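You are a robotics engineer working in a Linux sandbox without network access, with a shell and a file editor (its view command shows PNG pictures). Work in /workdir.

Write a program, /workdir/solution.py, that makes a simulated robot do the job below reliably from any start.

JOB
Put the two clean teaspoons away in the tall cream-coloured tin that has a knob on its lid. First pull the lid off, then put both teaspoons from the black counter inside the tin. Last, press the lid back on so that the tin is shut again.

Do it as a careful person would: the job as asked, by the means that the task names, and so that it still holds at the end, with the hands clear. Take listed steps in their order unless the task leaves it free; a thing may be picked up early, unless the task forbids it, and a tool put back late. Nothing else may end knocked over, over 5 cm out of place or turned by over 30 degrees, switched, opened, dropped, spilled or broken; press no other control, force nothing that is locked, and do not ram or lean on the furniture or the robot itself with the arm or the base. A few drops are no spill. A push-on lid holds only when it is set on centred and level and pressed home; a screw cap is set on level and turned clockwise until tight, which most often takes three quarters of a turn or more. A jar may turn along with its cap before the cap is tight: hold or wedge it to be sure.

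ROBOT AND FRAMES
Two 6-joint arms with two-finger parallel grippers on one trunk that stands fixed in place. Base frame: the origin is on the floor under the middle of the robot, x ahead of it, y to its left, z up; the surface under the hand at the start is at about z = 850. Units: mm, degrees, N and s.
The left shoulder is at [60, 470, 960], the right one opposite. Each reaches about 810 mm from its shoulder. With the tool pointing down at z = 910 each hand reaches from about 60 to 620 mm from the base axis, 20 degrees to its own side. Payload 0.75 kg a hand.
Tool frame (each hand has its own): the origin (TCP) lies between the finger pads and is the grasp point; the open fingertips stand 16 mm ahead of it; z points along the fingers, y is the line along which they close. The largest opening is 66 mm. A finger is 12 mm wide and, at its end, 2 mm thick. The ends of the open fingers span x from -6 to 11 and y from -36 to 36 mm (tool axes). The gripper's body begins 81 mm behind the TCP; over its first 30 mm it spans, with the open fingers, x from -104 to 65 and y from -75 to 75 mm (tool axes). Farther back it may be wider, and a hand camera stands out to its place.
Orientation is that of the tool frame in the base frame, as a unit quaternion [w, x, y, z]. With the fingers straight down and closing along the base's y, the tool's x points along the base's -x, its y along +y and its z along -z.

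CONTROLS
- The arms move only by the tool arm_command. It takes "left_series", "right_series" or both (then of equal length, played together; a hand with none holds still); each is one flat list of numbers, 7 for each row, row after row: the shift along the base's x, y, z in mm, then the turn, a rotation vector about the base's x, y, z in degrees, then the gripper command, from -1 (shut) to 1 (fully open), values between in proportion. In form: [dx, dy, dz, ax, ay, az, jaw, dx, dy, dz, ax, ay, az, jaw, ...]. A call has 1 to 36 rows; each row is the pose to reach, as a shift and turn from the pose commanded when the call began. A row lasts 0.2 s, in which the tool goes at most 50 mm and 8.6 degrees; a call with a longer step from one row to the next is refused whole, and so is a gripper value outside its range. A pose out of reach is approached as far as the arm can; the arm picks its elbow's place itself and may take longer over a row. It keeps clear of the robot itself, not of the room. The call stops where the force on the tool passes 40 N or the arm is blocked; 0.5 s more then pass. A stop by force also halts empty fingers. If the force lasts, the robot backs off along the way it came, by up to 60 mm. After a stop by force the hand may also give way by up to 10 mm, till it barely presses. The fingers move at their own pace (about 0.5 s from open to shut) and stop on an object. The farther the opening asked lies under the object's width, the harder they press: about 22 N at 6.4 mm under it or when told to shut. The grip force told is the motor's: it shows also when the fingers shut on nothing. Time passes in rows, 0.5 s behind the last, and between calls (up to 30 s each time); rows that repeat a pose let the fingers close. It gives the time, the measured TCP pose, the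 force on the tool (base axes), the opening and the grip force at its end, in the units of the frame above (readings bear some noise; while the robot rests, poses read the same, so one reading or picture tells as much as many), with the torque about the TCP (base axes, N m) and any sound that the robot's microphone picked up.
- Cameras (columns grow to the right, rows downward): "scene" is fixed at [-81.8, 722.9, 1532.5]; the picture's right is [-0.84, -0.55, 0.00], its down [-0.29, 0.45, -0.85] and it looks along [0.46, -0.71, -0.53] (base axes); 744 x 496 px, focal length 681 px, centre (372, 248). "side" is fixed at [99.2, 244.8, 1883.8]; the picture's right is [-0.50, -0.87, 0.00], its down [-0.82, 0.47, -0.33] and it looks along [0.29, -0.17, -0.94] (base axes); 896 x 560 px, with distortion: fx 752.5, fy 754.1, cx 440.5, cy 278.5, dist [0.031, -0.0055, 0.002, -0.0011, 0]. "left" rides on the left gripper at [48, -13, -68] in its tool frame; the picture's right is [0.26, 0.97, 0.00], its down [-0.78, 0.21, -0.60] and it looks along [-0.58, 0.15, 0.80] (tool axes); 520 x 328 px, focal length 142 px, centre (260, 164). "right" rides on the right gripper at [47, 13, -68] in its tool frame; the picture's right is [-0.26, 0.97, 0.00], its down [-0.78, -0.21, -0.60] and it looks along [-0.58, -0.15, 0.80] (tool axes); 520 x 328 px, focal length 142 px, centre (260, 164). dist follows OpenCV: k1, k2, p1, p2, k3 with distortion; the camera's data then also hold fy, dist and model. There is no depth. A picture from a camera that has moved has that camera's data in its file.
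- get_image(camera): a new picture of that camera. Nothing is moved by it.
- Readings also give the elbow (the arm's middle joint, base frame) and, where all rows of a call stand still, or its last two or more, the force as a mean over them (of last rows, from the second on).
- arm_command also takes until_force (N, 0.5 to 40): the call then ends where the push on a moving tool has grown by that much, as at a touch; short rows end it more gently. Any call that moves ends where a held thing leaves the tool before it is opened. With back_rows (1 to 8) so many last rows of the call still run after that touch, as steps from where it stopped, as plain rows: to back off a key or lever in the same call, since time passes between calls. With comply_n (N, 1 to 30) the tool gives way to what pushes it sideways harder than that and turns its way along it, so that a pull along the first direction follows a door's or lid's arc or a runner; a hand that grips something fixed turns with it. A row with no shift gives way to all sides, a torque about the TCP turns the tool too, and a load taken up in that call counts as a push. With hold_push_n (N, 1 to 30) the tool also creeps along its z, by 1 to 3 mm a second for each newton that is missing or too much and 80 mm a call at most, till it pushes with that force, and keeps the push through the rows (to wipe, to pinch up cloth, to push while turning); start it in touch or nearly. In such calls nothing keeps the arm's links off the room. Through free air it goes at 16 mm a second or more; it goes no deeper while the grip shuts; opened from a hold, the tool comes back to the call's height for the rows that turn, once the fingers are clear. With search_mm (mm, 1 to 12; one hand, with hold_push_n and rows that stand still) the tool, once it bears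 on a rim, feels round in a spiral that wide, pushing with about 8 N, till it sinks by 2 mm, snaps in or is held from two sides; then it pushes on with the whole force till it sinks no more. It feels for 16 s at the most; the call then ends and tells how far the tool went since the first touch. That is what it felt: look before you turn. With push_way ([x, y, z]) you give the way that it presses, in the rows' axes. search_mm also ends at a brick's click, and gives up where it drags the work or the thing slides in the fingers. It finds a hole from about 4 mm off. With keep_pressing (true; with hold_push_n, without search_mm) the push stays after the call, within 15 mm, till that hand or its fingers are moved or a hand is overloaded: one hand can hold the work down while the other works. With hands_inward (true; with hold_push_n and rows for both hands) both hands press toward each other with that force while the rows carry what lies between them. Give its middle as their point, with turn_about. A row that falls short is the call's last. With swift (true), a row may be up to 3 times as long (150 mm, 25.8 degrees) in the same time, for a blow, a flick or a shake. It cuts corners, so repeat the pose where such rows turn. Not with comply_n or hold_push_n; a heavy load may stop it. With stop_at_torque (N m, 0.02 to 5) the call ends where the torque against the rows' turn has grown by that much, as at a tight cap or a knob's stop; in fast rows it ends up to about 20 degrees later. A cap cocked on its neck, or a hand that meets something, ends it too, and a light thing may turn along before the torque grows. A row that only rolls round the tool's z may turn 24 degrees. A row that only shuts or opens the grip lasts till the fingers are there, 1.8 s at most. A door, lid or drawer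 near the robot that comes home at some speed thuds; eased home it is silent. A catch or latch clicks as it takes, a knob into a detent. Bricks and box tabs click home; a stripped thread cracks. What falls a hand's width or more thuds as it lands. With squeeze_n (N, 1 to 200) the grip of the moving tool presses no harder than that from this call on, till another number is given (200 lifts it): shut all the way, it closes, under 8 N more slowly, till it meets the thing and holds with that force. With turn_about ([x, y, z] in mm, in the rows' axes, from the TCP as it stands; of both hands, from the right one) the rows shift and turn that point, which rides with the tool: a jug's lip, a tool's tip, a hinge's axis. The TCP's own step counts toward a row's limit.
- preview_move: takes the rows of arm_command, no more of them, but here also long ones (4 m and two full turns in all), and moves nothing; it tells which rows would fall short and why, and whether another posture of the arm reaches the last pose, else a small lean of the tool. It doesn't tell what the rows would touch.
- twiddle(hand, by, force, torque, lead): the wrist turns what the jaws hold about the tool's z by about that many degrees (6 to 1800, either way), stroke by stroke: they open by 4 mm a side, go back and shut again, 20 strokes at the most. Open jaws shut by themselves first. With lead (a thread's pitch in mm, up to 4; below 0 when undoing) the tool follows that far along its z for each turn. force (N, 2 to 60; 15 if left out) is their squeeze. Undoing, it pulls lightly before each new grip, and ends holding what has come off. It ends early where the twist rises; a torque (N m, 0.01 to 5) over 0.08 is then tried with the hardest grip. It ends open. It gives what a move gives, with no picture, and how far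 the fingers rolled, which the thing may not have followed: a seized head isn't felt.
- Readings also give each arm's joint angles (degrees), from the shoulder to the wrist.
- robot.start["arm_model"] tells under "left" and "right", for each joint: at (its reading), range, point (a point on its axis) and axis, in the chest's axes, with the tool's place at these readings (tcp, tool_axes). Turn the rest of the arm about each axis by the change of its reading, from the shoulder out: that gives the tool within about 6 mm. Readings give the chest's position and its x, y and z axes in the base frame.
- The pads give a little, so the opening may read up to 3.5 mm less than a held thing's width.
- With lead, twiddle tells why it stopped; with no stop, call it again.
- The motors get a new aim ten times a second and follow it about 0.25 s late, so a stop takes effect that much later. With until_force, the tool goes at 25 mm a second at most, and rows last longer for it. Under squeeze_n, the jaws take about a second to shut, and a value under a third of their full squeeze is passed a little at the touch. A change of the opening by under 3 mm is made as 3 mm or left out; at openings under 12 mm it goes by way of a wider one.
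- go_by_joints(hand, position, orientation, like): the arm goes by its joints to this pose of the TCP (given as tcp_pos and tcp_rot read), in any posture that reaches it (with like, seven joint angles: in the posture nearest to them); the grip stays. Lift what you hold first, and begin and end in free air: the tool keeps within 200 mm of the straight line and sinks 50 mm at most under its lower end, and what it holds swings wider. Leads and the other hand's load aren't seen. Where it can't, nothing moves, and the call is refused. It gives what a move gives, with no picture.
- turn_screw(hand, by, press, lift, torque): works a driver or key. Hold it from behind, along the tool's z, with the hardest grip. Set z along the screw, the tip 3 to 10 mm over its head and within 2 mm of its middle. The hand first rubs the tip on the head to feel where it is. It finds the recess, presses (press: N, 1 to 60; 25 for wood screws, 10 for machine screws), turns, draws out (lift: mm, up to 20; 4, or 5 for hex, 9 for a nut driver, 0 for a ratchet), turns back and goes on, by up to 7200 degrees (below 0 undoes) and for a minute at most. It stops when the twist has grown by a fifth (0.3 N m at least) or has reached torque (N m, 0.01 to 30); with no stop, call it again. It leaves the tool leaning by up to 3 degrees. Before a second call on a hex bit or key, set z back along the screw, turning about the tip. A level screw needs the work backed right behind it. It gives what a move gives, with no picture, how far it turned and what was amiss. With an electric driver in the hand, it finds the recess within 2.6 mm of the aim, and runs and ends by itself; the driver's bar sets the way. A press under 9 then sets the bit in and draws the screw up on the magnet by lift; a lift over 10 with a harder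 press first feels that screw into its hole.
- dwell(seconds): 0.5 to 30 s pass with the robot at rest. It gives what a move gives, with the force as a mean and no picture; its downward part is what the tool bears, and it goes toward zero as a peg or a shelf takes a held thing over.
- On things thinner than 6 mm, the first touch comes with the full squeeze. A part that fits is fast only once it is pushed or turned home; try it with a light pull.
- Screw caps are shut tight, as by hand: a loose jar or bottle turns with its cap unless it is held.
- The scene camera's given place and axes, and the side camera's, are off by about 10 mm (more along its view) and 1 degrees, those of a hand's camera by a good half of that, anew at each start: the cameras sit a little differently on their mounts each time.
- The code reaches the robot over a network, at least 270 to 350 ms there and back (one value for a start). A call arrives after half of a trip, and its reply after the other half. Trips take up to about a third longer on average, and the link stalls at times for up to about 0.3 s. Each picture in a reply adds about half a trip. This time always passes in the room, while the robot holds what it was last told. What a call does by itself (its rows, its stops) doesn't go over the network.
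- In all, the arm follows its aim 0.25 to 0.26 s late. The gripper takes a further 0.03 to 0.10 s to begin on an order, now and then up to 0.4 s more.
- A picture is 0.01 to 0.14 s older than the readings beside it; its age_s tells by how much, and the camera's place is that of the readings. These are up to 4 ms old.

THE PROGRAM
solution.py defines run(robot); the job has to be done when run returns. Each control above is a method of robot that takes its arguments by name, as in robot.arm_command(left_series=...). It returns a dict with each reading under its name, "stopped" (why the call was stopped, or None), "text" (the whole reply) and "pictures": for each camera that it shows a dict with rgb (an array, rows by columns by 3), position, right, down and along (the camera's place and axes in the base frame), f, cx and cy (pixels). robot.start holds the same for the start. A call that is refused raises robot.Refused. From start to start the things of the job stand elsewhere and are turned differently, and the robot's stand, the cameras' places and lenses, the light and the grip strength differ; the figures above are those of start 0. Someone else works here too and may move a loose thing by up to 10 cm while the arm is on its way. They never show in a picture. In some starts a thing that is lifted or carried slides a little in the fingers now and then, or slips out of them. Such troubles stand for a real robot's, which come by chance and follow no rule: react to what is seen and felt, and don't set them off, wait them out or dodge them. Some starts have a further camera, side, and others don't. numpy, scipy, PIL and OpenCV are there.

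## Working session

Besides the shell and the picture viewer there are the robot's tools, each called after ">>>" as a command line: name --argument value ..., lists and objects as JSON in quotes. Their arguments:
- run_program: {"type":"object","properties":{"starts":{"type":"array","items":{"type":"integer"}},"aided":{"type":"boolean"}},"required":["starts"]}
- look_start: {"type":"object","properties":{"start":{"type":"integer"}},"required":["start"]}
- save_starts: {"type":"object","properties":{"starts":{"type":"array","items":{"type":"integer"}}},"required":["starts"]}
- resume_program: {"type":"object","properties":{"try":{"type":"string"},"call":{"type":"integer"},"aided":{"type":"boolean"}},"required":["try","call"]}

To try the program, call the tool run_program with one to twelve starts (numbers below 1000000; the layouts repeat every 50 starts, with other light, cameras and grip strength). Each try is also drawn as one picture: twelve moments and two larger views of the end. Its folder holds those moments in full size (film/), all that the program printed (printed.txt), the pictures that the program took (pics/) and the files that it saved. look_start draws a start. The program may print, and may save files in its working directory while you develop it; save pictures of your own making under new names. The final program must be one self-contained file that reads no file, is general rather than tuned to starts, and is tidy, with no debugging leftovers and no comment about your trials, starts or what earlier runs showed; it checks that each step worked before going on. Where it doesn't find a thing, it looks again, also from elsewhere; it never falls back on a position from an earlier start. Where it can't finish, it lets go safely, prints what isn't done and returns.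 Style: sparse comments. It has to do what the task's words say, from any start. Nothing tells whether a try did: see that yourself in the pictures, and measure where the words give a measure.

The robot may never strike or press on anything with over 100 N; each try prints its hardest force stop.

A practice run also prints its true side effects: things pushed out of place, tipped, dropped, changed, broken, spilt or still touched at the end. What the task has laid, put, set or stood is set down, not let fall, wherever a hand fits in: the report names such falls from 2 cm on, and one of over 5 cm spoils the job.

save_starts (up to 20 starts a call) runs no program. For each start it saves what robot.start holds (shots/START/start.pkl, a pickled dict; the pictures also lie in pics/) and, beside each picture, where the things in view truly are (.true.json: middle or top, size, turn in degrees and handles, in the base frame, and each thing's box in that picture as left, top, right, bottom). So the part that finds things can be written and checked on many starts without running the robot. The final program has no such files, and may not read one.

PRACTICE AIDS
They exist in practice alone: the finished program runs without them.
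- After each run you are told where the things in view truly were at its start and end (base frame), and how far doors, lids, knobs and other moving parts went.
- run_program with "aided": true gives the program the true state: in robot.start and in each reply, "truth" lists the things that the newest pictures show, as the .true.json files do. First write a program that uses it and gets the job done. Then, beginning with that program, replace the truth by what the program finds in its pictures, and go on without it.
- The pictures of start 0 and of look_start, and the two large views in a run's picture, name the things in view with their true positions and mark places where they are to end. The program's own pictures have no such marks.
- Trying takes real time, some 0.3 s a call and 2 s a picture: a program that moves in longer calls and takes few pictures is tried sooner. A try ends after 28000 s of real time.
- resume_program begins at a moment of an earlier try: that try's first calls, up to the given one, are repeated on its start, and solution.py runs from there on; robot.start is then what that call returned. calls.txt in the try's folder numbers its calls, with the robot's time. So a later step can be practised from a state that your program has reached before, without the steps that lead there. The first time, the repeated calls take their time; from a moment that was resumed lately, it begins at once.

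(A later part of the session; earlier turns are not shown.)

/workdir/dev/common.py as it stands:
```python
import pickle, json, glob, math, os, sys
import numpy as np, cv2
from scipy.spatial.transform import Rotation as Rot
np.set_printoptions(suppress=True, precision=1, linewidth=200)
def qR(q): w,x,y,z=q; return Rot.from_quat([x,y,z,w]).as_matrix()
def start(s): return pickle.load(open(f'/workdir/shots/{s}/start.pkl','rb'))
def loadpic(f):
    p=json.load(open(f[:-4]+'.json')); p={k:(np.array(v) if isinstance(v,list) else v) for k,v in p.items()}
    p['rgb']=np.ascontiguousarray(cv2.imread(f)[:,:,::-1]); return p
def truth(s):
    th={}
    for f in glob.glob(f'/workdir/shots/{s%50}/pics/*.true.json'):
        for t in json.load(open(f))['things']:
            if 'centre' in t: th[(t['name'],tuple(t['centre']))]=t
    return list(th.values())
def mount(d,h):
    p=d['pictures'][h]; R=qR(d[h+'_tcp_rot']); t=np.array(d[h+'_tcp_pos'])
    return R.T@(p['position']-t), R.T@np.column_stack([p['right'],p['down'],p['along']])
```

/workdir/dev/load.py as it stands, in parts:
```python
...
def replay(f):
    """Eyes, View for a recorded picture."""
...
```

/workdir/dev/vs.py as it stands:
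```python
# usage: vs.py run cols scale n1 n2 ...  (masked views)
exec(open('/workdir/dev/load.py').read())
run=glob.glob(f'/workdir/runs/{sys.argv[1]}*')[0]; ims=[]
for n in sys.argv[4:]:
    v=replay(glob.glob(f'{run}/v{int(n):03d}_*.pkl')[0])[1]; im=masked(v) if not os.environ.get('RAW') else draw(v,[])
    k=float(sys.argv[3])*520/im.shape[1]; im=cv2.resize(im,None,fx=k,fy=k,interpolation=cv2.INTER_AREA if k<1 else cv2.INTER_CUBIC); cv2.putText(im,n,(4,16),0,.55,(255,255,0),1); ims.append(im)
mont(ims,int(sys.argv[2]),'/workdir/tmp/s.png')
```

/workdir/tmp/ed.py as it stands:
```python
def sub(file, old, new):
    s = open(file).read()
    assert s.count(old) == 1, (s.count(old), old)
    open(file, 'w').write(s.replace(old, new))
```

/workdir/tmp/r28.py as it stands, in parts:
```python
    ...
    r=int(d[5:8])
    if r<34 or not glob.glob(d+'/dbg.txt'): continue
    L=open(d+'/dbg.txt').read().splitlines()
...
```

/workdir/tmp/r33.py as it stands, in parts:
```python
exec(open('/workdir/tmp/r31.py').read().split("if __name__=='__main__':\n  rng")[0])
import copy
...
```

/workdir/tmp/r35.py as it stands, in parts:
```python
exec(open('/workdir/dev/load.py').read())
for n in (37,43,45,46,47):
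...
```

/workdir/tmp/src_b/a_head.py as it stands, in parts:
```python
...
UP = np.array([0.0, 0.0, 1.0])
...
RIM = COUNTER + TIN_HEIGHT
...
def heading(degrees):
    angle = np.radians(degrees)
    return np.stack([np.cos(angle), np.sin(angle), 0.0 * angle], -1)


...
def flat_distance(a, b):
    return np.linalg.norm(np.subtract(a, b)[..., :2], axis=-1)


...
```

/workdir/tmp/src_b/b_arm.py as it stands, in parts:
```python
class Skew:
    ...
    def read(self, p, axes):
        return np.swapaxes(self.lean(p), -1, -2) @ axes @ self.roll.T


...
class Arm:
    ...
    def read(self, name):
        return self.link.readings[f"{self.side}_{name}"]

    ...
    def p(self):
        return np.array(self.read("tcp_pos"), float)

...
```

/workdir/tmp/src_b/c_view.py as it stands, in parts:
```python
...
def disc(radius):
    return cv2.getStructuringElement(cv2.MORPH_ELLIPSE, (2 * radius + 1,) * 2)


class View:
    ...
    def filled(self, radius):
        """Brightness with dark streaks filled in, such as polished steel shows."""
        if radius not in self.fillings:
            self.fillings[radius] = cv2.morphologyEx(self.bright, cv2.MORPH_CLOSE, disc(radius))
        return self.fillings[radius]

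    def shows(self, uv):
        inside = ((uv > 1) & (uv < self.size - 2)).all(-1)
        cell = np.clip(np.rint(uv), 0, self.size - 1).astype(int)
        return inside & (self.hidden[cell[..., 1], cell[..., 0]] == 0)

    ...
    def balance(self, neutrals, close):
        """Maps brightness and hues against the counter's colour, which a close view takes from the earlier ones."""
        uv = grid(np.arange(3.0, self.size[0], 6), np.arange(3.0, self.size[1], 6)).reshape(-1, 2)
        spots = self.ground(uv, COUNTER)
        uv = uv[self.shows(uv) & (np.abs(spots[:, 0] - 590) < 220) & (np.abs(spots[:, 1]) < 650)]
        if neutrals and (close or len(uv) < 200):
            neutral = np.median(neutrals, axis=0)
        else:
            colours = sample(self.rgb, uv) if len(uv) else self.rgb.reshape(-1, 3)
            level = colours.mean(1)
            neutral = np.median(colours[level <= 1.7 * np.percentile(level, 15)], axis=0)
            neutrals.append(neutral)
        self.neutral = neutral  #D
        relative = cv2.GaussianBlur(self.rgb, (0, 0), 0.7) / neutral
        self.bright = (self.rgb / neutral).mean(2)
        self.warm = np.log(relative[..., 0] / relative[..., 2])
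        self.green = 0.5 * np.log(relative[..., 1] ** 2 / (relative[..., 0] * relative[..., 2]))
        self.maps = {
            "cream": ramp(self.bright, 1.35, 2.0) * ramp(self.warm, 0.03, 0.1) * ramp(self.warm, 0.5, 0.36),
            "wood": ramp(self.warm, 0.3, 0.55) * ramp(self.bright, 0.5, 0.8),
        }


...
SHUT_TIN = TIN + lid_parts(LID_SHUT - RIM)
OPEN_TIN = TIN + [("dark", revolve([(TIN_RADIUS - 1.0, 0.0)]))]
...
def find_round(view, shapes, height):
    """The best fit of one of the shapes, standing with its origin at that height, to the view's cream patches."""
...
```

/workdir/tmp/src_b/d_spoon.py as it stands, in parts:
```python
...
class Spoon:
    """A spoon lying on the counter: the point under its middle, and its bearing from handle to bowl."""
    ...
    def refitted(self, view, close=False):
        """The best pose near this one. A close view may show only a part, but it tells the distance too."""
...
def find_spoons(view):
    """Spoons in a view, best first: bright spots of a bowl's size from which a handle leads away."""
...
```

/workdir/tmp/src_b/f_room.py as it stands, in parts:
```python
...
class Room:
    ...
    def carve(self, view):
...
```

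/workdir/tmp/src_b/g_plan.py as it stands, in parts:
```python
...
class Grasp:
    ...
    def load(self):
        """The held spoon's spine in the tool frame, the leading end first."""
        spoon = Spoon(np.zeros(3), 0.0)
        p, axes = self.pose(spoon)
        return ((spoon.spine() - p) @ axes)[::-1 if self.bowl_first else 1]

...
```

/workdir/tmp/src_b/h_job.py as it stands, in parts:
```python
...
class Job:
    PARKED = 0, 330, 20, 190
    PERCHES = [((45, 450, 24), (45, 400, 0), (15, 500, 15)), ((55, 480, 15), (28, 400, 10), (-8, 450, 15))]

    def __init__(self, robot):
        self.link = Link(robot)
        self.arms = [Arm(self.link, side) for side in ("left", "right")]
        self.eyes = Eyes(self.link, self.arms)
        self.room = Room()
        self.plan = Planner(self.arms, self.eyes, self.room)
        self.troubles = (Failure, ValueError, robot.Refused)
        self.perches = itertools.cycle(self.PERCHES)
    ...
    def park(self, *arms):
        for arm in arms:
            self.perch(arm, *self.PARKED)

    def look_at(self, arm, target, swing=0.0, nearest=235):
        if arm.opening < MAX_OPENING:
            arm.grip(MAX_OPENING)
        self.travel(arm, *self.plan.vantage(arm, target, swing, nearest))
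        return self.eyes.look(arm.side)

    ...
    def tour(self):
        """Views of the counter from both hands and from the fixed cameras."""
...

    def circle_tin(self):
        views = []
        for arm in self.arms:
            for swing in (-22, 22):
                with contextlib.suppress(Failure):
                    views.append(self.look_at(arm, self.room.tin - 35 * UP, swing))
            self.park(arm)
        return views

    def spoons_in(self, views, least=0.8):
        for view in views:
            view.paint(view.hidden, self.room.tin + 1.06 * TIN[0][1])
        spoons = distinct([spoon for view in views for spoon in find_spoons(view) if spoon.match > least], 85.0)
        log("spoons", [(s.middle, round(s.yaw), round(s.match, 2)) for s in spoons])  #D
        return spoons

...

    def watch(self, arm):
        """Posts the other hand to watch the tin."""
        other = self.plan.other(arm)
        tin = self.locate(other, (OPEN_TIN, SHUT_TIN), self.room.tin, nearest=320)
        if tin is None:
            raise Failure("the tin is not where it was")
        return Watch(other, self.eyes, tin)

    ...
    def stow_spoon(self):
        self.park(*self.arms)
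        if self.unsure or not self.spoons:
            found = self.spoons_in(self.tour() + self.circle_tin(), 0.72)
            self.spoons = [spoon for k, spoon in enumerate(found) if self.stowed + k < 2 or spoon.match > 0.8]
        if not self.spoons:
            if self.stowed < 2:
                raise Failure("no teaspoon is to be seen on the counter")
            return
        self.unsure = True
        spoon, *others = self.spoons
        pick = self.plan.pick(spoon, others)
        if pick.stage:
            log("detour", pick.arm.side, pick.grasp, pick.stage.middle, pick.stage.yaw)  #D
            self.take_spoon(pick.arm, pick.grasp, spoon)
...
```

```bash
cd /workdir && cat > tmp/r36.py <<'EOF'
exec(open('/workdir/dev/load.py').read())
from multiprocessing import Pool
def one(d):
    txt=open(d+'/dbg.txt').read()
    first=[l for l in txt.split('\n') if l.startswith('spoons')][0]
    nums=re.findall(r'array\(\[\s*([-\d.]+)\s*,\s*([-\d.]+)',first); T=[np.array([float(a),float(b),850]) for a,b in nums]
    nv=int(re.findall(r'view (\d+)',txt[:txt.index('spoons')])[-1])
    out=[]
    for f in sorted(glob.glob(d+'/v*.pkl'))[:nv]:
        v=replay(f)[1]; rel=v.rgb/v.neutral; b0=v.bright; row={}
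        for nm,b in (('plain',b0),('min',rel.min(2))):
            v.fillings={}; v.filled=lambda r,b=b,c={}:c[r] if r in c else c.setdefault(r,cv2.morphologyEx(b.astype(np.float32),cv2.MORPH_CLOSE,disc(r)))
            S=find_spoons(v)
            row[nm]=([max([s.match for s in S if flat_distance(s.middle,t)<45],default=0) for t in T],[(round(s.match,2),s.middle[:2].round()) for s in S if all(flat_distance(s.middle,t)>85 for t in T)])
        out.append((f,row))
    return out
if __name__=='__main__':
    with Pool(2) as p: R=sum(p.map(one,sorted(glob.glob('runs/049_*')+glob.glob('runs/050_*'))),[])
    pickle.dump(R,open('tmp/r36.pkl','wb'))
    A=np.array([[a,b] for f,r in R for a,b in zip(r['plain'][0],r['min'][0]) if max(a,b)>0])
    print(len(A),A.mean(0).round(3).tolist(),(A>0.8).sum(0),(A>0.72).sum(0),np.percentile(A[:,1]-A[:,0],[0,1,5,50,95,100]).round(2).tolist())
    for nm in ('plain','min'):
        F=sorted([(m,f[5:],p) for f,r in R for m,p in r[nm][1]],key=lambda x:-x[0]); print(nm,len(F),F[:6])
EOF
time OMP_NUM_THREADS=1 python3 tmp/r36.py
```

```text
196 [0.942, 0.945] [172 173] [180 180] [-0.01, -0.01, -0.0, 0.0, 0.0, 0.66]
plain 33 [(0.7, '049_start1032/v007_scene.pkl', array([559., 489.])), (0.69, '049_start1031/v004_right.pkl', array([345.,  77.])), (0.68, '050_start1042/v004_right.pkl', array([360.,  87.])), (0.67, '050_start1038/v007_scene.pkl', array([539., 630.])), (0.65, '049_start1031/v009_left.pkl', array([463., -75.])), (0.65, '050_start1043/v004_right.pkl', array([344.,  35.]))]
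min 30 [(0.7, '049_start1032/v007_scene.pkl', array([559., 489.])), (0.67, '050_start1038/v007_scene.pkl', array([539., 630.])), (0.66, '050_start1046/v003_left.pkl', array([739., 521.])), (0.65, '049_start1031/v009_left.pkl', array([463., -75.])), (0.64, '050_start1044/v001_left.pkl', array([ 361., -128.])), (0.63, '050_start1036/v008_side.pkl', array([ 600., -652.]))]
real	1m59.437s
user	2m19.666s
sys	0m1.203s
```

```bash
cd /workdir && cat > tmp/r37.py <<'EOF'
exec(open('/workdir/dev/load.py').read())
from multiprocessing import Pool
def one(d):
    L=open(d+'/dbg.txt').read().split('\n'); out=[]
    for a,b in zip(L,L[1:]):
        if '= spoon' in b and 'view' in a:
            n=int(re.findall(r'view (\d+)',a)[0]); x=[float(t) for t in re.findall(r'-?\d+\.?\d*',b)[:5]]
            v=replay(glob.glob(f'{d}/v{n:03d}_*.pkl')[0])[1]; rel=v.rgb/v.neutral; row=[]
            for b_ in (v.bright,rel.min(2)):
                v.filled=lambda r,b=b_,c={}:c[r] if r in c else c.setdefault(r,cv2.morphologyEx(b.astype(np.float32),cv2.MORPH_CLOSE,disc(r)))
                s=Spoon(np.array(x[:3])+[2,-2,0],x[3]+1).refitted(v,close=True); row.append(s)
            out.append((d[5:],n,x[4],row[0].match,row[1].match,abs((row[0].middle-row[1].middle)@heading(x[3]+90)),abs((row[0].middle-row[1].middle)@heading(x[3]))))
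    return out
if __name__=='__main__':
    with Pool(2) as p: R=sum(p.map(one,sorted(glob.glob('runs/046_*')+glob.glob('runs/049_*')+glob.glob('runs/050_*'))),[])
    A=np.array([r[2:] for r in R]); ok=A[:,0]>0.62
    print(len(A),ok.sum()); np.set_printoptions(precision=2)
    print(np.percentile(A[ok],[0,2,10,50,90,98,100],axis=0))
    for r in R:
        if abs(r[3]-r[4])>0.05 or r[2]<0.75: print(r[:2],np.array(r[2:]))
EOF
time OMP_NUM_THREADS=1 python3 tmp/r37.py
```

```text
169 161
[[0.65 0.73 0.64 0.   0.  ]
 [0.81 0.81 0.87 0.   0.  ]
 [0.98 0.97 0.97 0.   0.  ]
 [1.   1.   1.   0.   0.  ]
 [1.   1.   1.   0.19 0.52]
 [1.   1.   1.   0.51 2.96]
 [1.   1.   1.   3.64 4.16]]
('046_start1021', 29) [0.39 0.39 0.38 0.   0.  ]
('046_start1023', 29) [0.58 0.59 0.6  1.48 0.86]
('049_start1026', 29) [0.39 0.37 0.45 0.81 6.04]
('049_start1029', 38) [ 0.56  0.57  0.41  1.27 14.02]
('050_start1036', 38) [0.53 0.54 0.54 0.   0.  ]
('050_start1038', 29) [0.65 0.73 0.64 3.64 3.34]
('050_start1038', 30) [0.62 0.51 0.51 0.   0.  ]
('050_start1044', 29) [0.4  0.46 0.47 1.46 0.65]
('050_start1044', 63) [0.72 0.8  0.8  0.   0.  ]
('050_start1045', 38) [0.52 0.57 0.59 0.94 0.18]
('050_start1045', 54) [0.8  0.79 0.99 0.1  0.84]
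('050_start1045', 55) [0.8  0.8  0.98 0.   0.  ]
real	0m17.258s
user	0m20.289s
sys	0m0.974s
```

```bash
cd /workdir && cat > tmp/e60.py <<'EOF'
exec(open('/workdir/tmp/ed.py').read())
sub('src/c_view.py','''        """Brightness with dark streaks filled in, such as polished steel shows."""
        if radius not in self.fillings:
            self.fillings[radius] = cv2.morphologyEx(self.bright, cv2.MORPH_CLOSE, disc(radius))''',
'''        """Whiteness with dark streaks filled in, such as polished steel shows."""
        if radius not in self.fillings:
            self.fillings[radius] = cv2.morphologyEx(self.white, cv2.MORPH_CLOSE, disc(radius))''')
sub('src/c_view.py','''        self.bright = (self.rgb / neutral).mean(2)
''','''        self.bright, self.white = (self.rgb / neutral).mean(2), (self.rgb / neutral).min(2)
''')
sub('src/h_job.py','''    PERCHES = [((45, 450, 24), (45, 400, 0), (15, 500, 15)), ((55, 480, 15), (28, 400, 10), (-8, 450, 15))]
''','''    PERCHES = [((45, 450, 24), (45, 400, 0), (15, 500, 15), (25, 290, 0, 130)),
               ((55, 480, 15), (28, 400, 10), (-8, 450, 15), (50, 330, -5))]
''')
sub('src/h_job.py','''    def circle_tin(self):
        views = []
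        for arm in self.arms:
            for swing in (-22, 22):
                with contextlib.suppress(Failure):
                    views.append(self.look_at(arm, self.room.tin - 35 * UP, swing))
            self.park(arm)
        return views
''','''    def circle(self, target):
        """Views of a place from four sides."""
        views = []
        for arm in self.arms:
            for swing in (-22, 22):
                with contextlib.suppress(Failure):
                    views.append(self.look_at(arm, target, swing))
            self.park(arm)
        return views

    def circle_tin(self):
        return self.circle(self.room.tin - 35 * UP)
''')
sub('src/h_job.py','''    def watch(self, arm):
''','''    def seek_spoons(self):
        """Searches the counter afresh, then looks closely at whatever may be a spoon and at the room about it."""
        views = self.tour() + self.circle_tin()
        for spoon in self.spoons_in(views, 0.6)[:max(2 - self.stowed, 1)]:
            for view in self.circle(spoon.middle):
                self.room.carve(view)
                views.append(view)
        found = self.spoons_in(views, 0.72)
        self.spoons = [spoon for k, spoon in enumerate(found) if self.stowed + k < 2 or spoon.match > 0.8]

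    def watch(self, arm):
''')
sub('src/h_job.py','''            found = self.spoons_in(self.tour() + self.circle_tin(), 0.72)
            self.spoons = [spoon for k, spoon in enumerate(found) if self.stowed + k < 2 or spoon.match > 0.8]
        if not self.spoons:
''','''            self.seek_spoons()
        if not self.spoons:
''')
EOF
python3 tmp/e60.py && ./build.sh && cat src/b_arm.py
```

```text
class Skew:
    """How a hand is truly turned from its reading: about the arm's heading, across it, and about the fingers."""

    def __init__(self, shoulder, angles=(0.0, 0.0, 0.0)):
        self.shoulder, self.angles = shoulder, angles
        self.roll = turn(angles[2] * UP)

    def lean(self, p):
        out = heading(bearing(p - self.shoulder))
        return turn(self.angles[0] * out + self.angles[1] * np.cross(UP, out))

    def true(self, p, axes):
        return self.lean(p) @ axes @ self.roll

    def read(self, p, axes):
        return np.swapaxes(self.lean(p), -1, -2) @ axes @ self.roll.T


class Chain:
    """Kinematics of one arm: shoulder yaw and pitch, elbow bend, and the wrist's roll, bend and roll."""

    LOWEST = np.array([-120.0, -60.0, 30.0, -165.0, 10.0, -166.0])
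    HIGHEST = np.array([120.0, 77.0, 150.0, 165.0, 122.0, 166.0])
    RESERVE = np.array([5.0, 2.0, 14.0, 7.0, 4.0, 7.0])  # beyond what plans may use, for corrections
    EASY_BEND = 44.0  # with a straighter elbow the joints' friction reads as a large force

    def __init__(self, model, chest):
        points = np.array(model["point"]) + chest
        self.shoulder, elbow, wrist = points[1], points[3], points[5]
        self.upper = np.linalg.norm(elbow - self.shoulder)
        self.fore = np.linalg.norm(wrist - elbow)
        self.hand = np.linalg.norm(np.array(model["tcp"]) + chest - wrist)
        self.skew = Skew(self.shoulder)

    def reading(self, q):
        """The tool's pose as the motors tell it."""
        upper = Rotation.from_euler("ZY", q[..., :2], degrees=True).as_matrix()
        fore = upper @ turn(q[..., 2:3] * [0.0, 1.0, 0.0])
        axes = fore @ Rotation.from_euler("ZYZ", q[..., 3:], degrees=True).as_matrix()
        wrist = self.shoulder + self.upper * upper[..., 2] + self.fore * fore[..., 2]
        return wrist + self.hand * axes[..., 2], axes

    def forward(self, q):
        p, axes = self.reading(q)
        return p, self.skew.true(p, axes)

    def links(self, p, axes):
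        """Elbow and wrist for tool poses; the elbow is NaN out of reach."""
        wrist = p - self.hand * self.skew.read(p, axes)[..., 2]
        length = np.linalg.norm(wrist - self.shoulder, axis=-1, keepdims=True)
        line = (wrist - self.shoulder) / length
        along = (self.upper ** 2 - self.fore ** 2 + length ** 2) / (2 * length)
        with np.errstate(invalid="ignore"):
            rise = np.sqrt(self.upper ** 2 - along ** 2)
        return self.shoulder + along * line + rise * unit(UP - line[..., 2:] * line), wrist

    def inverse(self, p, axes):
        def between(a, b, about):
            return np.degrees(np.arctan2((np.cross(a, b) * about).sum(-1), (a * b).sum(-1)))

        elbow, wrist = self.links(p, axes)
        axes = self.skew.read(p, axes)
        upper, fore, hand = elbow - self.shoulder, unit(wrist - elbow), axes[..., 2]
        side, bend = unit(np.cross(UP, wrist - self.shoulder)), unit(np.cross(fore, hand))
        return np.stack([between(heading(90.0), side, UP), between(UP, upper, side), between(upper, fore, side),
                         between(side, bend, fore), between(fore, hand, bend), between(bend, axes[..., 1], hand)], -1)

    def reaches(self, p, axes, reserve=0.0):
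        q = self.inverse(p, axes)
        return ((q > self.LOWEST - reserve * self.RESERVE) & (q < self.HIGHEST + reserve * self.RESERVE)).all(-1)

    def stretch(self, p, axes):
        return np.maximum(self.EASY_BEND - self.inverse(p, axes)[..., 2], 0)


class Link:
    """The robot's controls together with its newest readings."""

    def __init__(self, robot):
        self.robot = robot
        self.readings = dict(robot.start)
        self.lid_sound = None  # the lid pops as it comes off and snaps as it goes home
        self.count = 0  #D

    def call(self, control, **arguments):
        reply = getattr(self.robot, control)(**arguments)
        self.readings.update(reply)
        self.lid_sound = [self.lid_sound, *re.findall("pop|snap", str(reply.get("heard")))][-1]
        self.count += 1  #D
        if reply.get("heard") or reply.get("stopped"): log("  !!", reply.get("heard"), reply.get("stopped"))  #D
        return reply


class Arm:
    """Moves one hand, making up for how far its soft joints trail their command."""

    def __init__(self, link, side):
        self.link, self.side = link, side
        self.chain = Chain(link.readings["arm_model"][side], np.array(link.readings["chest position"], float))
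        self.shoulder = self.chain.shoulder
        self.lag = np.array([[0.15, 2.35, 0.8, 0.2, 0.35, 0.2],  # of a falling angle
                             [-0.15, 0.2, 0.0, -0.2, -0.15, -0.2]])  # of a rising one
        self.opening = MAX_OPENING
        self.load = NOTHING  # points of what the hand holds, in the tool frame
        self.command, self.in_step = self.reading, False

    def read(self, name):
        return self.link.readings[f"{self.side}_{name}"]

    @property
    def p(self):
        return np.array(self.read("tcp_pos"), float)

    @property
    def reading(self):
        w, x, y, z = self.read("tcp_rot")
        return self.p, Rotation.from_quat([x, y, z, w]).as_matrix()

    @property
    def axes(self):
        return self.chain.skew.true(*self.reading)

    @property
    def q(self):
        return self.chain.inverse(self.p, self.axes)

    @property
    def commanded(self):
        return self.chain.inverse(self.command[0], self.chain.skew.true(*self.command))

    @property
    def width(self):
        return float(self.read("grip_width"))

    def azimuth(self, point):
        return bearing(point - self.shoulder)

    def sync(self):
        """Makes the commanded pose known again, by commanding one in which the arm stays where it is."""
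        self.command, self.in_step = self.reading, False
        p, axes = self.chain.reading(self.q - self.lag.mean(0) * self.weight(self.q))
        x, y, z, w = Rotation.from_matrix(axes).as_quat().tolist()
        with contextlib.suppress(self.link.robot.Refused):
            reply = self.link.call("go_by_joints", hand=self.side, position=p.tolist(), orientation=[w, x, y, z],
                                   like=self.read("joint angles"))
            self.command, self.in_step = (p, axes), not reply["stopped"]
        self.report("sync", self.command[0])  #D

    def send(self, poses):
        """Plays commanded poses; False where the robot stopped them."""
        rows, last = [], self.command
        for p, axes in poses:
            swing = turn_vector(axes @ last[1].T)
            count = math.ceil(max(np.linalg.norm(p - last[0]) / 48, np.linalg.norm(swing) / 8.2, 1))
            rows += [(last[0] + (p - last[0]) * k / count, turn(swing * k / count) @ last[1])
                     for k in range(1, count + 1)]
            last = p, axes
        jaw = 2 * self.opening / MAX_OPENING - 1
        for first in range(0, len(rows), 36):
            part = rows[first:first + 36]
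            series = [[*(p - self.command[0]), *turn_vector(axes @ self.command[1].T), jaw] for p, axes in part]
            reply = self.link.call("arm_command", **{f"{self.side}_series": np.ravel(series).tolist()})
            if reply["stopped"]:
                self.sync()
                if "left the tool" in reply["stopped"]:
                    self.load = NOTHING
                    raise Failure(f"something slipped out of the {self.side} hand")
                return False
            self.command = part[-1]
        return True

    def weight(self, q):
        """How a posture scales the lag: the shoulder's grows with the reach."""
        upper, fore = np.radians([q[1], q[1] + q[2]])
        reach = self.chain.upper * math.sin(upper) + self.chain.fore * math.sin(fore)
        return np.array([1.0, (reach + 80) / 500, 1.0, 1.0, 1.0, 1.0])

    def follow(self, path, free=True):
        """Runs through joint postures; in free air it learns the lag from where it ends."""
        reference = self.q
        lag = (reference - self.commanded) / self.weight(reference)
        way, poses = np.full(6, -1), []
        if not free or np.abs(lag - self.lag.mean(0)).max() > 2.5:
            lag = np.clip(lag, self.lag[1], self.lag[0])
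        for q in path:
            moved = np.abs(q - reference) > 0.04
            way = np.where(moved, q > reference, way)
            lag = np.where(moved, np.where(q > reference, self.lag[1], self.lag[0]), lag)
            reference = np.where(moved, q, reference)
            poses.append(self.chain.reading(q - lag * self.weight(q)))
        done = self.send(poses)
        if done and free and np.linalg.norm(self.p - self.chain.reading(path[-1])[0]) > 22:
            raise Failure(f"the {self.side} hand has met something")
        if done and free and self.in_step:
            with open("lag.txt", "a") as f: print(int(self.side == "left"), len(self.load), *np.round(self.q, 2), *way, *np.round(self.q - self.commanded, 3), *np.round(path[-1] - path[0], 2), *np.round(self.q - path[-1], 3), *self.read("wrist_force"), file=f)  #D
            error = np.clip(self.q - path[-1], -0.5, 0.5)
            for joint in np.flatnonzero(way >= 0):
                self.lag[way[joint], joint] += 0.5 * error[joint]
            self.lag[0] = np.maximum(self.lag[0], self.lag[1])
        return done

    def line(self, p, axes, step):
        """Postures along a straight line, easing into its end."""
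        p0, axes0 = self.p, self.axes
        swing = turn_vector(axes @ axes0.T)
        count = math.ceil(max(np.linalg.norm(p - p0) / step, np.linalg.norm(swing) / 6.0, 1))
        parts = np.append(np.arange(1, count), [count - 0.3, count]) / count
        return self.chain.inverse(p0 + parts[:, None] * (p - p0), turn(parts[:, None] * swing) @ axes0)

    def pursue(self, plan, free=True):
        """Follows planned postures. A stretched arm's friction can pass for a force, so it goes on while it gains."""
        if not self.in_step:
            self.sync()
        gains = [np.inf]
        for _ in range(12 if free else 4):
            before, path = self.p, plan()
            if np.isnan(path).any():
                raise Failure(f"the {self.side} hand cannot reach far enough")
            if self.follow(path, free):
                return True
            gains.append(np.linalg.norm(self.p - before))
            if self.q[2] > Chain.EASY_BEND + 8 or max(gains[-2:]) < 1.5:
                break
            if np.linalg.norm(self.p - self.chain.reading(path[-1])[0]) < 2.5:
                return True
        if free:
            raise Failure(f"the {self.side} arm was stopped")
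        return False

    def move(self, p, axes=None, step=20.0, free=True):
        """Goes straight; False if something was in the way."""
        axes = self.axes if axes is None else axes
        done = self.pursue(lambda: self.line(p, axes, step), free)  #D
        self.report("move", p)  #D
        return done  #D
        #F return self.pursue(lambda: self.line(p, axes, step), free)

    def settle(self, p, axes, tolerance=1.0, step=10.0, tries=4):
        for _ in range(tries):
            self.move(p, axes, step)
            if np.linalg.norm(self.p - p) < tolerance:
                return

    def touch_down(self, p, axes, most=24.0):
        """Goes down to a pose and on, until the hand stops sinking."""
        height = p[2] + 7
        while height > p[2] - most:
            before = self.p[2]
            height = min(height, before) - 3
            done = self.move(at_height(p, height), axes, 5.0, free=False)
            if not done or (before - self.p[2] < 1.3 and self.p[2] - height > 3.2):
                return
        raise Failure(f"the {self.side} hand did not come to rest on the counter")

    def relax(self, share):
        """Stops pushing on what the hand touches; with a share near 1 the arm is about to rise."""
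        parts = np.array([0.5, share, share, 0.5, 0.5, 0.5])
        lag = (parts * self.lag[0] + (1 - parts) * self.lag[1]) * self.weight(self.q)
        self.send([self.chain.reading(self.q - lag)] * 2)
        self.report("relax")  #D

    def grip(self, opening):
        self.opening = opening
        self.send([self.command] * 2)
        self.report("grip")  #D

    def release(self, opening):
        self.load = NOTHING
        self.grip(opening)

    def report(self, tag, goal=None):  #D
        log(f"[{self.link.count}] {self.side[0]} {tag} t={self.link.readings['t']} p={self.p} err={None if goal is None else self.p - goal} tilt={math.degrees(math.acos(min(1, -self.axes[2, 2]))):.1f} F={self.read('wrist_force')} w={self.width} e={np.round(self.q - self.commanded, 2).tolist()}")  #D
```

>>> run_program --starts '[1036,1021,1026,1038,1044,1045]' --aided true

```text
start 1036: the program ran to its end; ended at 365 s after 195 calls; force stops 0; side effects: none; picture: runs/051_start1036/film.png
truly, at the start (base frame, mm): tea canister middle [574.0, -26.0, 917.0], turned -165.0 degrees; teaspoon middle [410.0, 150.0, 857.0], turned -90.0 degrees; teaspoon middle [430.0, -240.0, 857.0], turned -90.0 degrees; can of tomatoes middle [330.0, -50.0, 905.0], turned -90.0 degrees; lid middle [574.0, -26.0, 993.0], turned -165.0 degrees; ramekin middle [350.0, -410.0, 873.0], turned -90.0 degrees
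truly, at the end (base frame, mm): tea canister middle [571.0, -24.0, 917.0], turned -167.0 degrees; teaspoon middle [574.0, -21.0, 906.0], turned 137.0 degrees; teaspoon middle [567.0, -22.0, 906.0], turned -129.0 degrees; ramekin middle [350.0, -410.0, 873.0], turned -90.0 degrees; mortar middle [598.0, -462.0, 895.0], turned -90.0 degrees; kitchen scale middle [390.0, -630.0, 859.0], turned -90.0 degrees; kitchen scale tare button middle [304.0, -685.0, 869.0], slid to -0.0 (shut 0.0, open 2.0); pestle middle [620.0, -670.0, 869.0], turned -65.0 degrees
truly, parts that move: kitchen scale tare button slides from 0 (shut) to 2 (open) mm: -0 at the start, -0 to -0 on the way, -0 at the end

start 1021: the program ran to its end; ended at 555 s after 259 calls; force stops 0; side effects: none; picture: runs/051_start1021/film.png
truly, at the start (base frame, mm): tea canister middle [571.0, -12.0, 917.0], turned 112.0 degrees; teaspoon middle [410.0, 250.0, 857.0], turned -90.0 degrees; teaspoon middle [430.0, -140.0, 857.0], turned -90.0 degrees; can of tomatoes middle [330.0, 50.0, 905.0], turned -90.0 degrees; lid middle [571.0, -12.0, 993.0], turned 112.0 degrees; ramekin middle [350.0, -310.0, 873.0], turned -90.0 degrees
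truly, at the end (base frame, mm): tea canister middle [573.0, -18.0, 917.0], turned 108.0 degrees; teaspoon middle [581.0, -19.0, 911.0], turned 125.0 degrees; teaspoon middle [572.0, -16.0, 906.0], turned -152.0 degrees; kitchen scale middle [390.0, -530.0, 859.0], turned -90.0 degrees; kitchen scale tare button middle [304.0, -585.0, 869.0], slid to -0.0 (shut 0.0, open 2.0); ramekin middle [350.0, -310.0, 873.0], turned -90.0 degrees; garlic bulb middle [569.0, 569.0, 877.0], turned -90.0 degrees; garlic skin middle [558.0, 566.0, 866.0], turned -90.0 degrees; garlic skin middle [563.0, 555.0, 866.0], turned -90.0 degrees; mortar middle [598.0, -362.0, 895.0], turned -90.0 degrees; garlic skin middle [579.0, 557.0, 866.0], turned -90.0 degrees; pestle middle [620.0, -570.0, 869.0], turned -65.0 degrees
truly, parts that move: kitchen scale tare button slides from 0 (shut) to 2 (open) mm: -0 at the start, -0 to -0 on the way, -0 at the end; dial turns from 0 (shut) to 355 (open) degrees: 0 at the start, 0 to 0 on the way, 0 at the end
  trouble: stow_spoon 136 the fingers missed a teaspoon

start 1026: the program ran to its end; ended at 372 s after 194 calls; force stops 0; side effects: none; picture: runs/051_start1026/film.png
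truly, at the start (base frame, mm): tea canister middle [521.0, -50.0, 917.0], turned -177.0 degrees; teaspoon middle [410.0, 200.0, 857.0], turned -90.0 degrees; teaspoon middle [430.0, -190.0, 857.0], turned -90.0 degrees; can of tomatoes middle [330.0, 0.0, 905.0], turned -90.0 degrees; lid middle [521.0, -50.0, 993.0], turned -177.0 degrees; ramekin middle [350.0, -360.0, 873.0], turned -90.0 degrees
truly, at the end (base frame, mm): tea canister middle [520.0, -52.0, 917.0], turned -177.0 degrees; teaspoon middle [526.0, -49.0, 907.0], turned 123.0 degrees; teaspoon middle [519.0, -51.0, 906.0], turned -143.0 degrees; ramekin middle [350.0, -360.0, 873.0], turned -90.0 degrees; kitchen scale middle [390.0, -580.0, 859.0], turned -90.0 degrees; garlic bulb middle [569.0, 519.0, 877.0], turned -90.0 degrees; garlic skin middle [558.0, 516.0, 866.0], turned -90.0 degrees; mortar middle [598.0, -412.0, 895.0], turned -90.0 degrees; garlic skin middle [563.0, 505.0, 866.0], turned -90.0 degrees; garlic skin middle [579.0, 507.0, 866.0], turned -90.0 degrees; pestle middle [620.0, -620.0, 869.0], turned -65.0 degrees
truly, parts that move: kitchen scale tare button slides from 0 (shut) to 2 (open) mm: -0 at the start, -0 to -0 on the way, -0 at the end

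start 1038: the program ran to its end; ended at 279 s after 146 calls; force stops 0; side effects: none; picture: runs/051_start1038/film.png
truly, at the start (base frame, mm): tea canister middle [603.0, 49.0, 917.0], turned -150.0 degrees; teaspoon middle [410.0, 250.0, 857.0], turned -90.0 degrees; teaspoon middle [430.0, -140.0, 857.0], turned -90.0 degrees; can of tomatoes middle [330.0, 50.0, 905.0], turned -90.0 degrees; lid middle [603.0, 49.0, 993.0], turned -150.0 degrees; ramekin middle [350.0, -310.0, 873.0], turned -90.0 degrees
truly, at the end (base frame, mm): tea canister middle [603.0, 49.0, 917.0], turned -150.0 degrees; teaspoon middle [410.0, 250.0, 857.0], turned -90.0 degrees; teaspoon middle [430.0, -140.0, 857.0], turned -90.0 degrees; kitchen scale middle [390.0, -530.0, 859.0], turned -90.0 degrees; kitchen scale tare button middle [304.0, -585.0, 869.0], slid to -0.0 (shut 0.0, open 2.0); ramekin middle [350.0, -310.0, 873.0], turned -90.0 degrees; garlic bulb middle [569.0, 569.0, 877.0], turned -90.0 degrees; garlic skin middle [563.0, 555.0, 866.0], turned -90.0 degrees; mortar middle [598.0, -362.0, 895.0], turned -90.0 degrees; garlic skin middle [579.0, 557.0, 866.0], turned -90.0 degrees; pestle middle [620.0, -570.0, 869.0], turned -65.0 degrees
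truly, parts that move: kitchen scale tare button slides from 0 (shut) to 2 (open) mm: -0 at the start, -0 to -0 on the way, -0 at the end; dial turns from 0 (shut) to 355 (open) degrees: 0 at the start, 0 to 0 on the way, 0 at the end
  trouble: survey 48 a hand's camera does not see the tin
  trouble: survey 96 a hand's camera does not see the tin
  trouble: survey 144 a hand's camera does not see the tin
Stopped: a hand's camera does not see the tin.
Not done: the teaspoons are not both in the tin.

start 1044: the program ran to its end; ended at 511 s after 259 calls; force stops 0; side effects: none; picture: runs/051_start1044/film.png
truly, at the start (base frame, mm): tea canister middle [627.0, -76.0, 917.0], turned 63.0 degrees; teaspoon middle [460.0, 150.0, 857.0], turned -90.0 degrees; teaspoon middle [480.0, -240.0, 857.0], turned -90.0 degrees; can of tomatoes middle [380.0, -50.0, 905.0], turned -90.0 degrees; ramekin middle [400.0, -410.0, 873.0], turned -90.0 degrees; lid middle [627.0, -76.0, 993.0], turned 63.0 degrees; garlic bulb middle [619.0, 469.0, 877.0], turned -90.0 degrees; garlic skin middle [608.0, 466.0, 866.0], turned -90.0 degrees; garlic skin middle [613.0, 455.0, 866.0], turned -90.0 degrees; garlic skin middle [615.0, 476.0, 866.0], turned -90.0 degrees
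truly, at the end (base frame, mm): tea canister middle [625.0, -77.0, 917.0], turned 63.0 degrees; teaspoon middle [620.0, -62.0, 915.0], turned -43.0 degrees; teaspoon middle [628.0, -83.0, 907.0], turned -151.0 degrees; ramekin middle [400.0, -410.0, 873.0], turned -90.0 degrees; kitchen scale middle [440.0, -630.0, 859.0], turned -90.0 degrees; garlic bulb middle [619.0, 469.0, 877.0], turned -90.0 degrees; kitchen scale tare button middle [354.0, -685.0, 869.0], slid to -0.0 (shut 0.0, open 2.0); garlic skin middle [608.0, 466.0, 866.0], turned -90.0 degrees; garlic skin middle [613.0, 455.0, 866.0], turned -90.0 degrees; garlic skin middle [615.0, 476.0, 866.0], turned -90.0 degrees; mortar middle [648.0, -462.0, 895.0], turned -90.0 degrees; garlic skin middle [629.0, 457.0, 866.0], turned -90.0 degrees
truly, parts that move: kitchen scale tare button slides from 0 (shut) to 2 (open) mm: -0 at the start, -0 to -0 on the way, -0 at the end
  trouble: stow_spoon 137 something slipped out of the right hand

start 1045: the program ran to its end; ended at 559 s after 254 calls; force stops 0; side effects: none; picture: runs/051_start1045/film.png
truly, at the start (base frame, mm): tea canister middle [563.0, 28.0, 917.0], turned 102.0 degrees; teaspoon middle [410.0, 150.0, 857.0], turned -90.0 degrees; teaspoon middle [430.0, -240.0, 857.0], turned -90.0 degrees; can of tomatoes middle [330.0, -50.0, 905.0], turned -90.0 degrees; lid middle [563.0, 28.0, 993.0], turned 102.0 degrees; ramekin middle [350.0, -410.0, 873.0], turned -90.0 degrees
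truly, at the end (base frame, mm): tea canister middle [564.0, 33.0, 917.0], turned 104.0 degrees; teaspoon middle [573.0, 28.0, 913.0], turned 123.0 degrees; teaspoon middle [563.0, 33.0, 906.0], turned -128.0 degrees; ramekin middle [350.0, -410.0, 873.0], turned -90.0 degrees; garlic bulb middle [569.0, 469.0, 877.0], turned -90.0 degrees; garlic skin middle [558.0, 466.0, 866.0], turned -90.0 degrees; mortar middle [598.0, -462.0, 895.0], turned -90.0 degrees; kitchen scale middle [390.0, -630.0, 859.0], turned -90.0 degrees; garlic skin middle [563.0, 455.0, 866.0], turned -90.0 degrees; garlic skin middle [579.0, 457.0, 866.0], turned -90.0 degrees; garlic skin middle [579.0, 474.0, 866.0], turned -90.0 degrees; kitchen scale tare button middle [304.0, -685.0, 869.0], slid to -0.0 (shut 0.0, open 2.0); pestle middle [620.0, -670.0, 869.0], turned -65.0 degrees; bowl middle [750.0, 450.0, 884.0], turned -90.0 degrees
truly, parts that move: kitchen scale tare button slides from 0 (shut) to 2 (open) mm: -0 at the start, -0 to -0 on the way, -0 at the end; dial turns from 0 (shut) to 355 (open) degrees: 0 at the start, 0 to 0 on the way, 0 at the end
  trouble: stow_spoon 88 a teaspoon is not where it was
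```

```bash
cd /workdir && grep -v "travel\|grip\|sync" runs/051_start1038/dbg.txt | head -40; cat > tmp/r38.py <<'EOF'
exec(open('/workdir/dev/load.py').read())
for f in sorted(glob.glob('runs/051_start1038/v*.pkl'))[:14]:
    v=replay(f)[1]
    t=find_round(v,(SHUT_TIN,OPEN_TIN),RIM)
    print(f[-14:],v.neutral,t and (t.origin,t.match,t.support))
EOF
python3 tmp/r38.py; python3 dev/vs.py 051_start1038 3 0.9 1 2 3 4 5 6 7 8 9 10 11 12 13 14
```

```text
calibrate left [-4.2 -0.5 -1.5 -0.3  0.2 -0.6] 0.99
calibrate right [-4.1  0.1  1.8 -0.7  0.5  0.7] 1.0
  view 1 left [20]
  view 2 left [22]
  view 3 left [24]
  view 4 left [26]
  view 5 right [29]
  view 6 right [31]
  view 7 right [33]
  view 8 right [35]
  view 9 scene [37]
  view 10 side [38]
  view 11 left [40]
  view 12 left [42]
  view 13 right [45]
  view 14 right [47]
TROUBLE survey a hand's camera does not see the tin
calibrate left [ 0.  -0.  -0.1 -0.  -0.  -0. ] 0.99
calibrate right [ 0.1 -0.1 -0.1 -0.1 -0.   0. ] 1.0
  view 15 left [68]
  view 16 left [70]
  view 17 left [72]
  view 18 left [74]
  view 19 right [77]
  view 20 right [79]
  view 21 right [81]
  view 22 right [83]
  view 23 scene [85]
  view 24 side [86]
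  view 25 left [88]
  view 26 left [90]
  view 27 right [93]
  view 28 right [95]
TROUBLE survey a hand's camera does not see the tin
calibrate left [-0.1 -0.1  0.1 -0.   0.   0. ] 0.99
calibrate right [-0.1 -0.1  0.1 -0.   0.1  0. ] 1.0
  view 29 left [116]
  view 30 left [118]
  view 31 left [120]
  view 32 left [122]
/v001_left.pkl [34.4 37.2 37.7] (array([592.7,  58.1, 983.7]), 0.9711538461538461, 104)
/v002_left.pkl [35.9 38.6 38.7] (array([593.1,  60.7, 986.1]), 0.9428571428571428, 105)
/v003_left.pkl [32.8 35.  34.7] (array([612.6,  36.4, 996.8]), 0.7064220183486238, 109)
/v004_left.pkl [37.4 40.2 40.6] None
v005_right.pkl [23.8 36.9 45.6] None
v006_right.pkl [22.8 35.3 43. ] None
v007_right.pkl [23.2 35.5 42.6] (array([607.1,  58.5, 992.8]), 0.810126582278481, 79)
v008_right.pkl [24.9 38.8 47.8] None
v009_scene.pkl [41.1 44.  44.9] (array([584.9,  69.2, 982.2]), 0.9702970297029703, 202)
/v010_side.pkl [40.1 42.4 42.1] (array([607.4,  52.1, 972.1]), 0.9494949494949495, 198)
/v011_left.pkl [32.2 34.6 35.1] (array([602. ,  49.2, 994.5]), 0.95, 180)
/v012_left.pkl [32.2 35.1 35.7] (array([599.9,  50.7, 983.8]), 0.9485714285714286, 175)
v013_right.pkl [28.6 44.1 54.1] None
v014_right.pkl [23.6 37.2 46.2] None
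```

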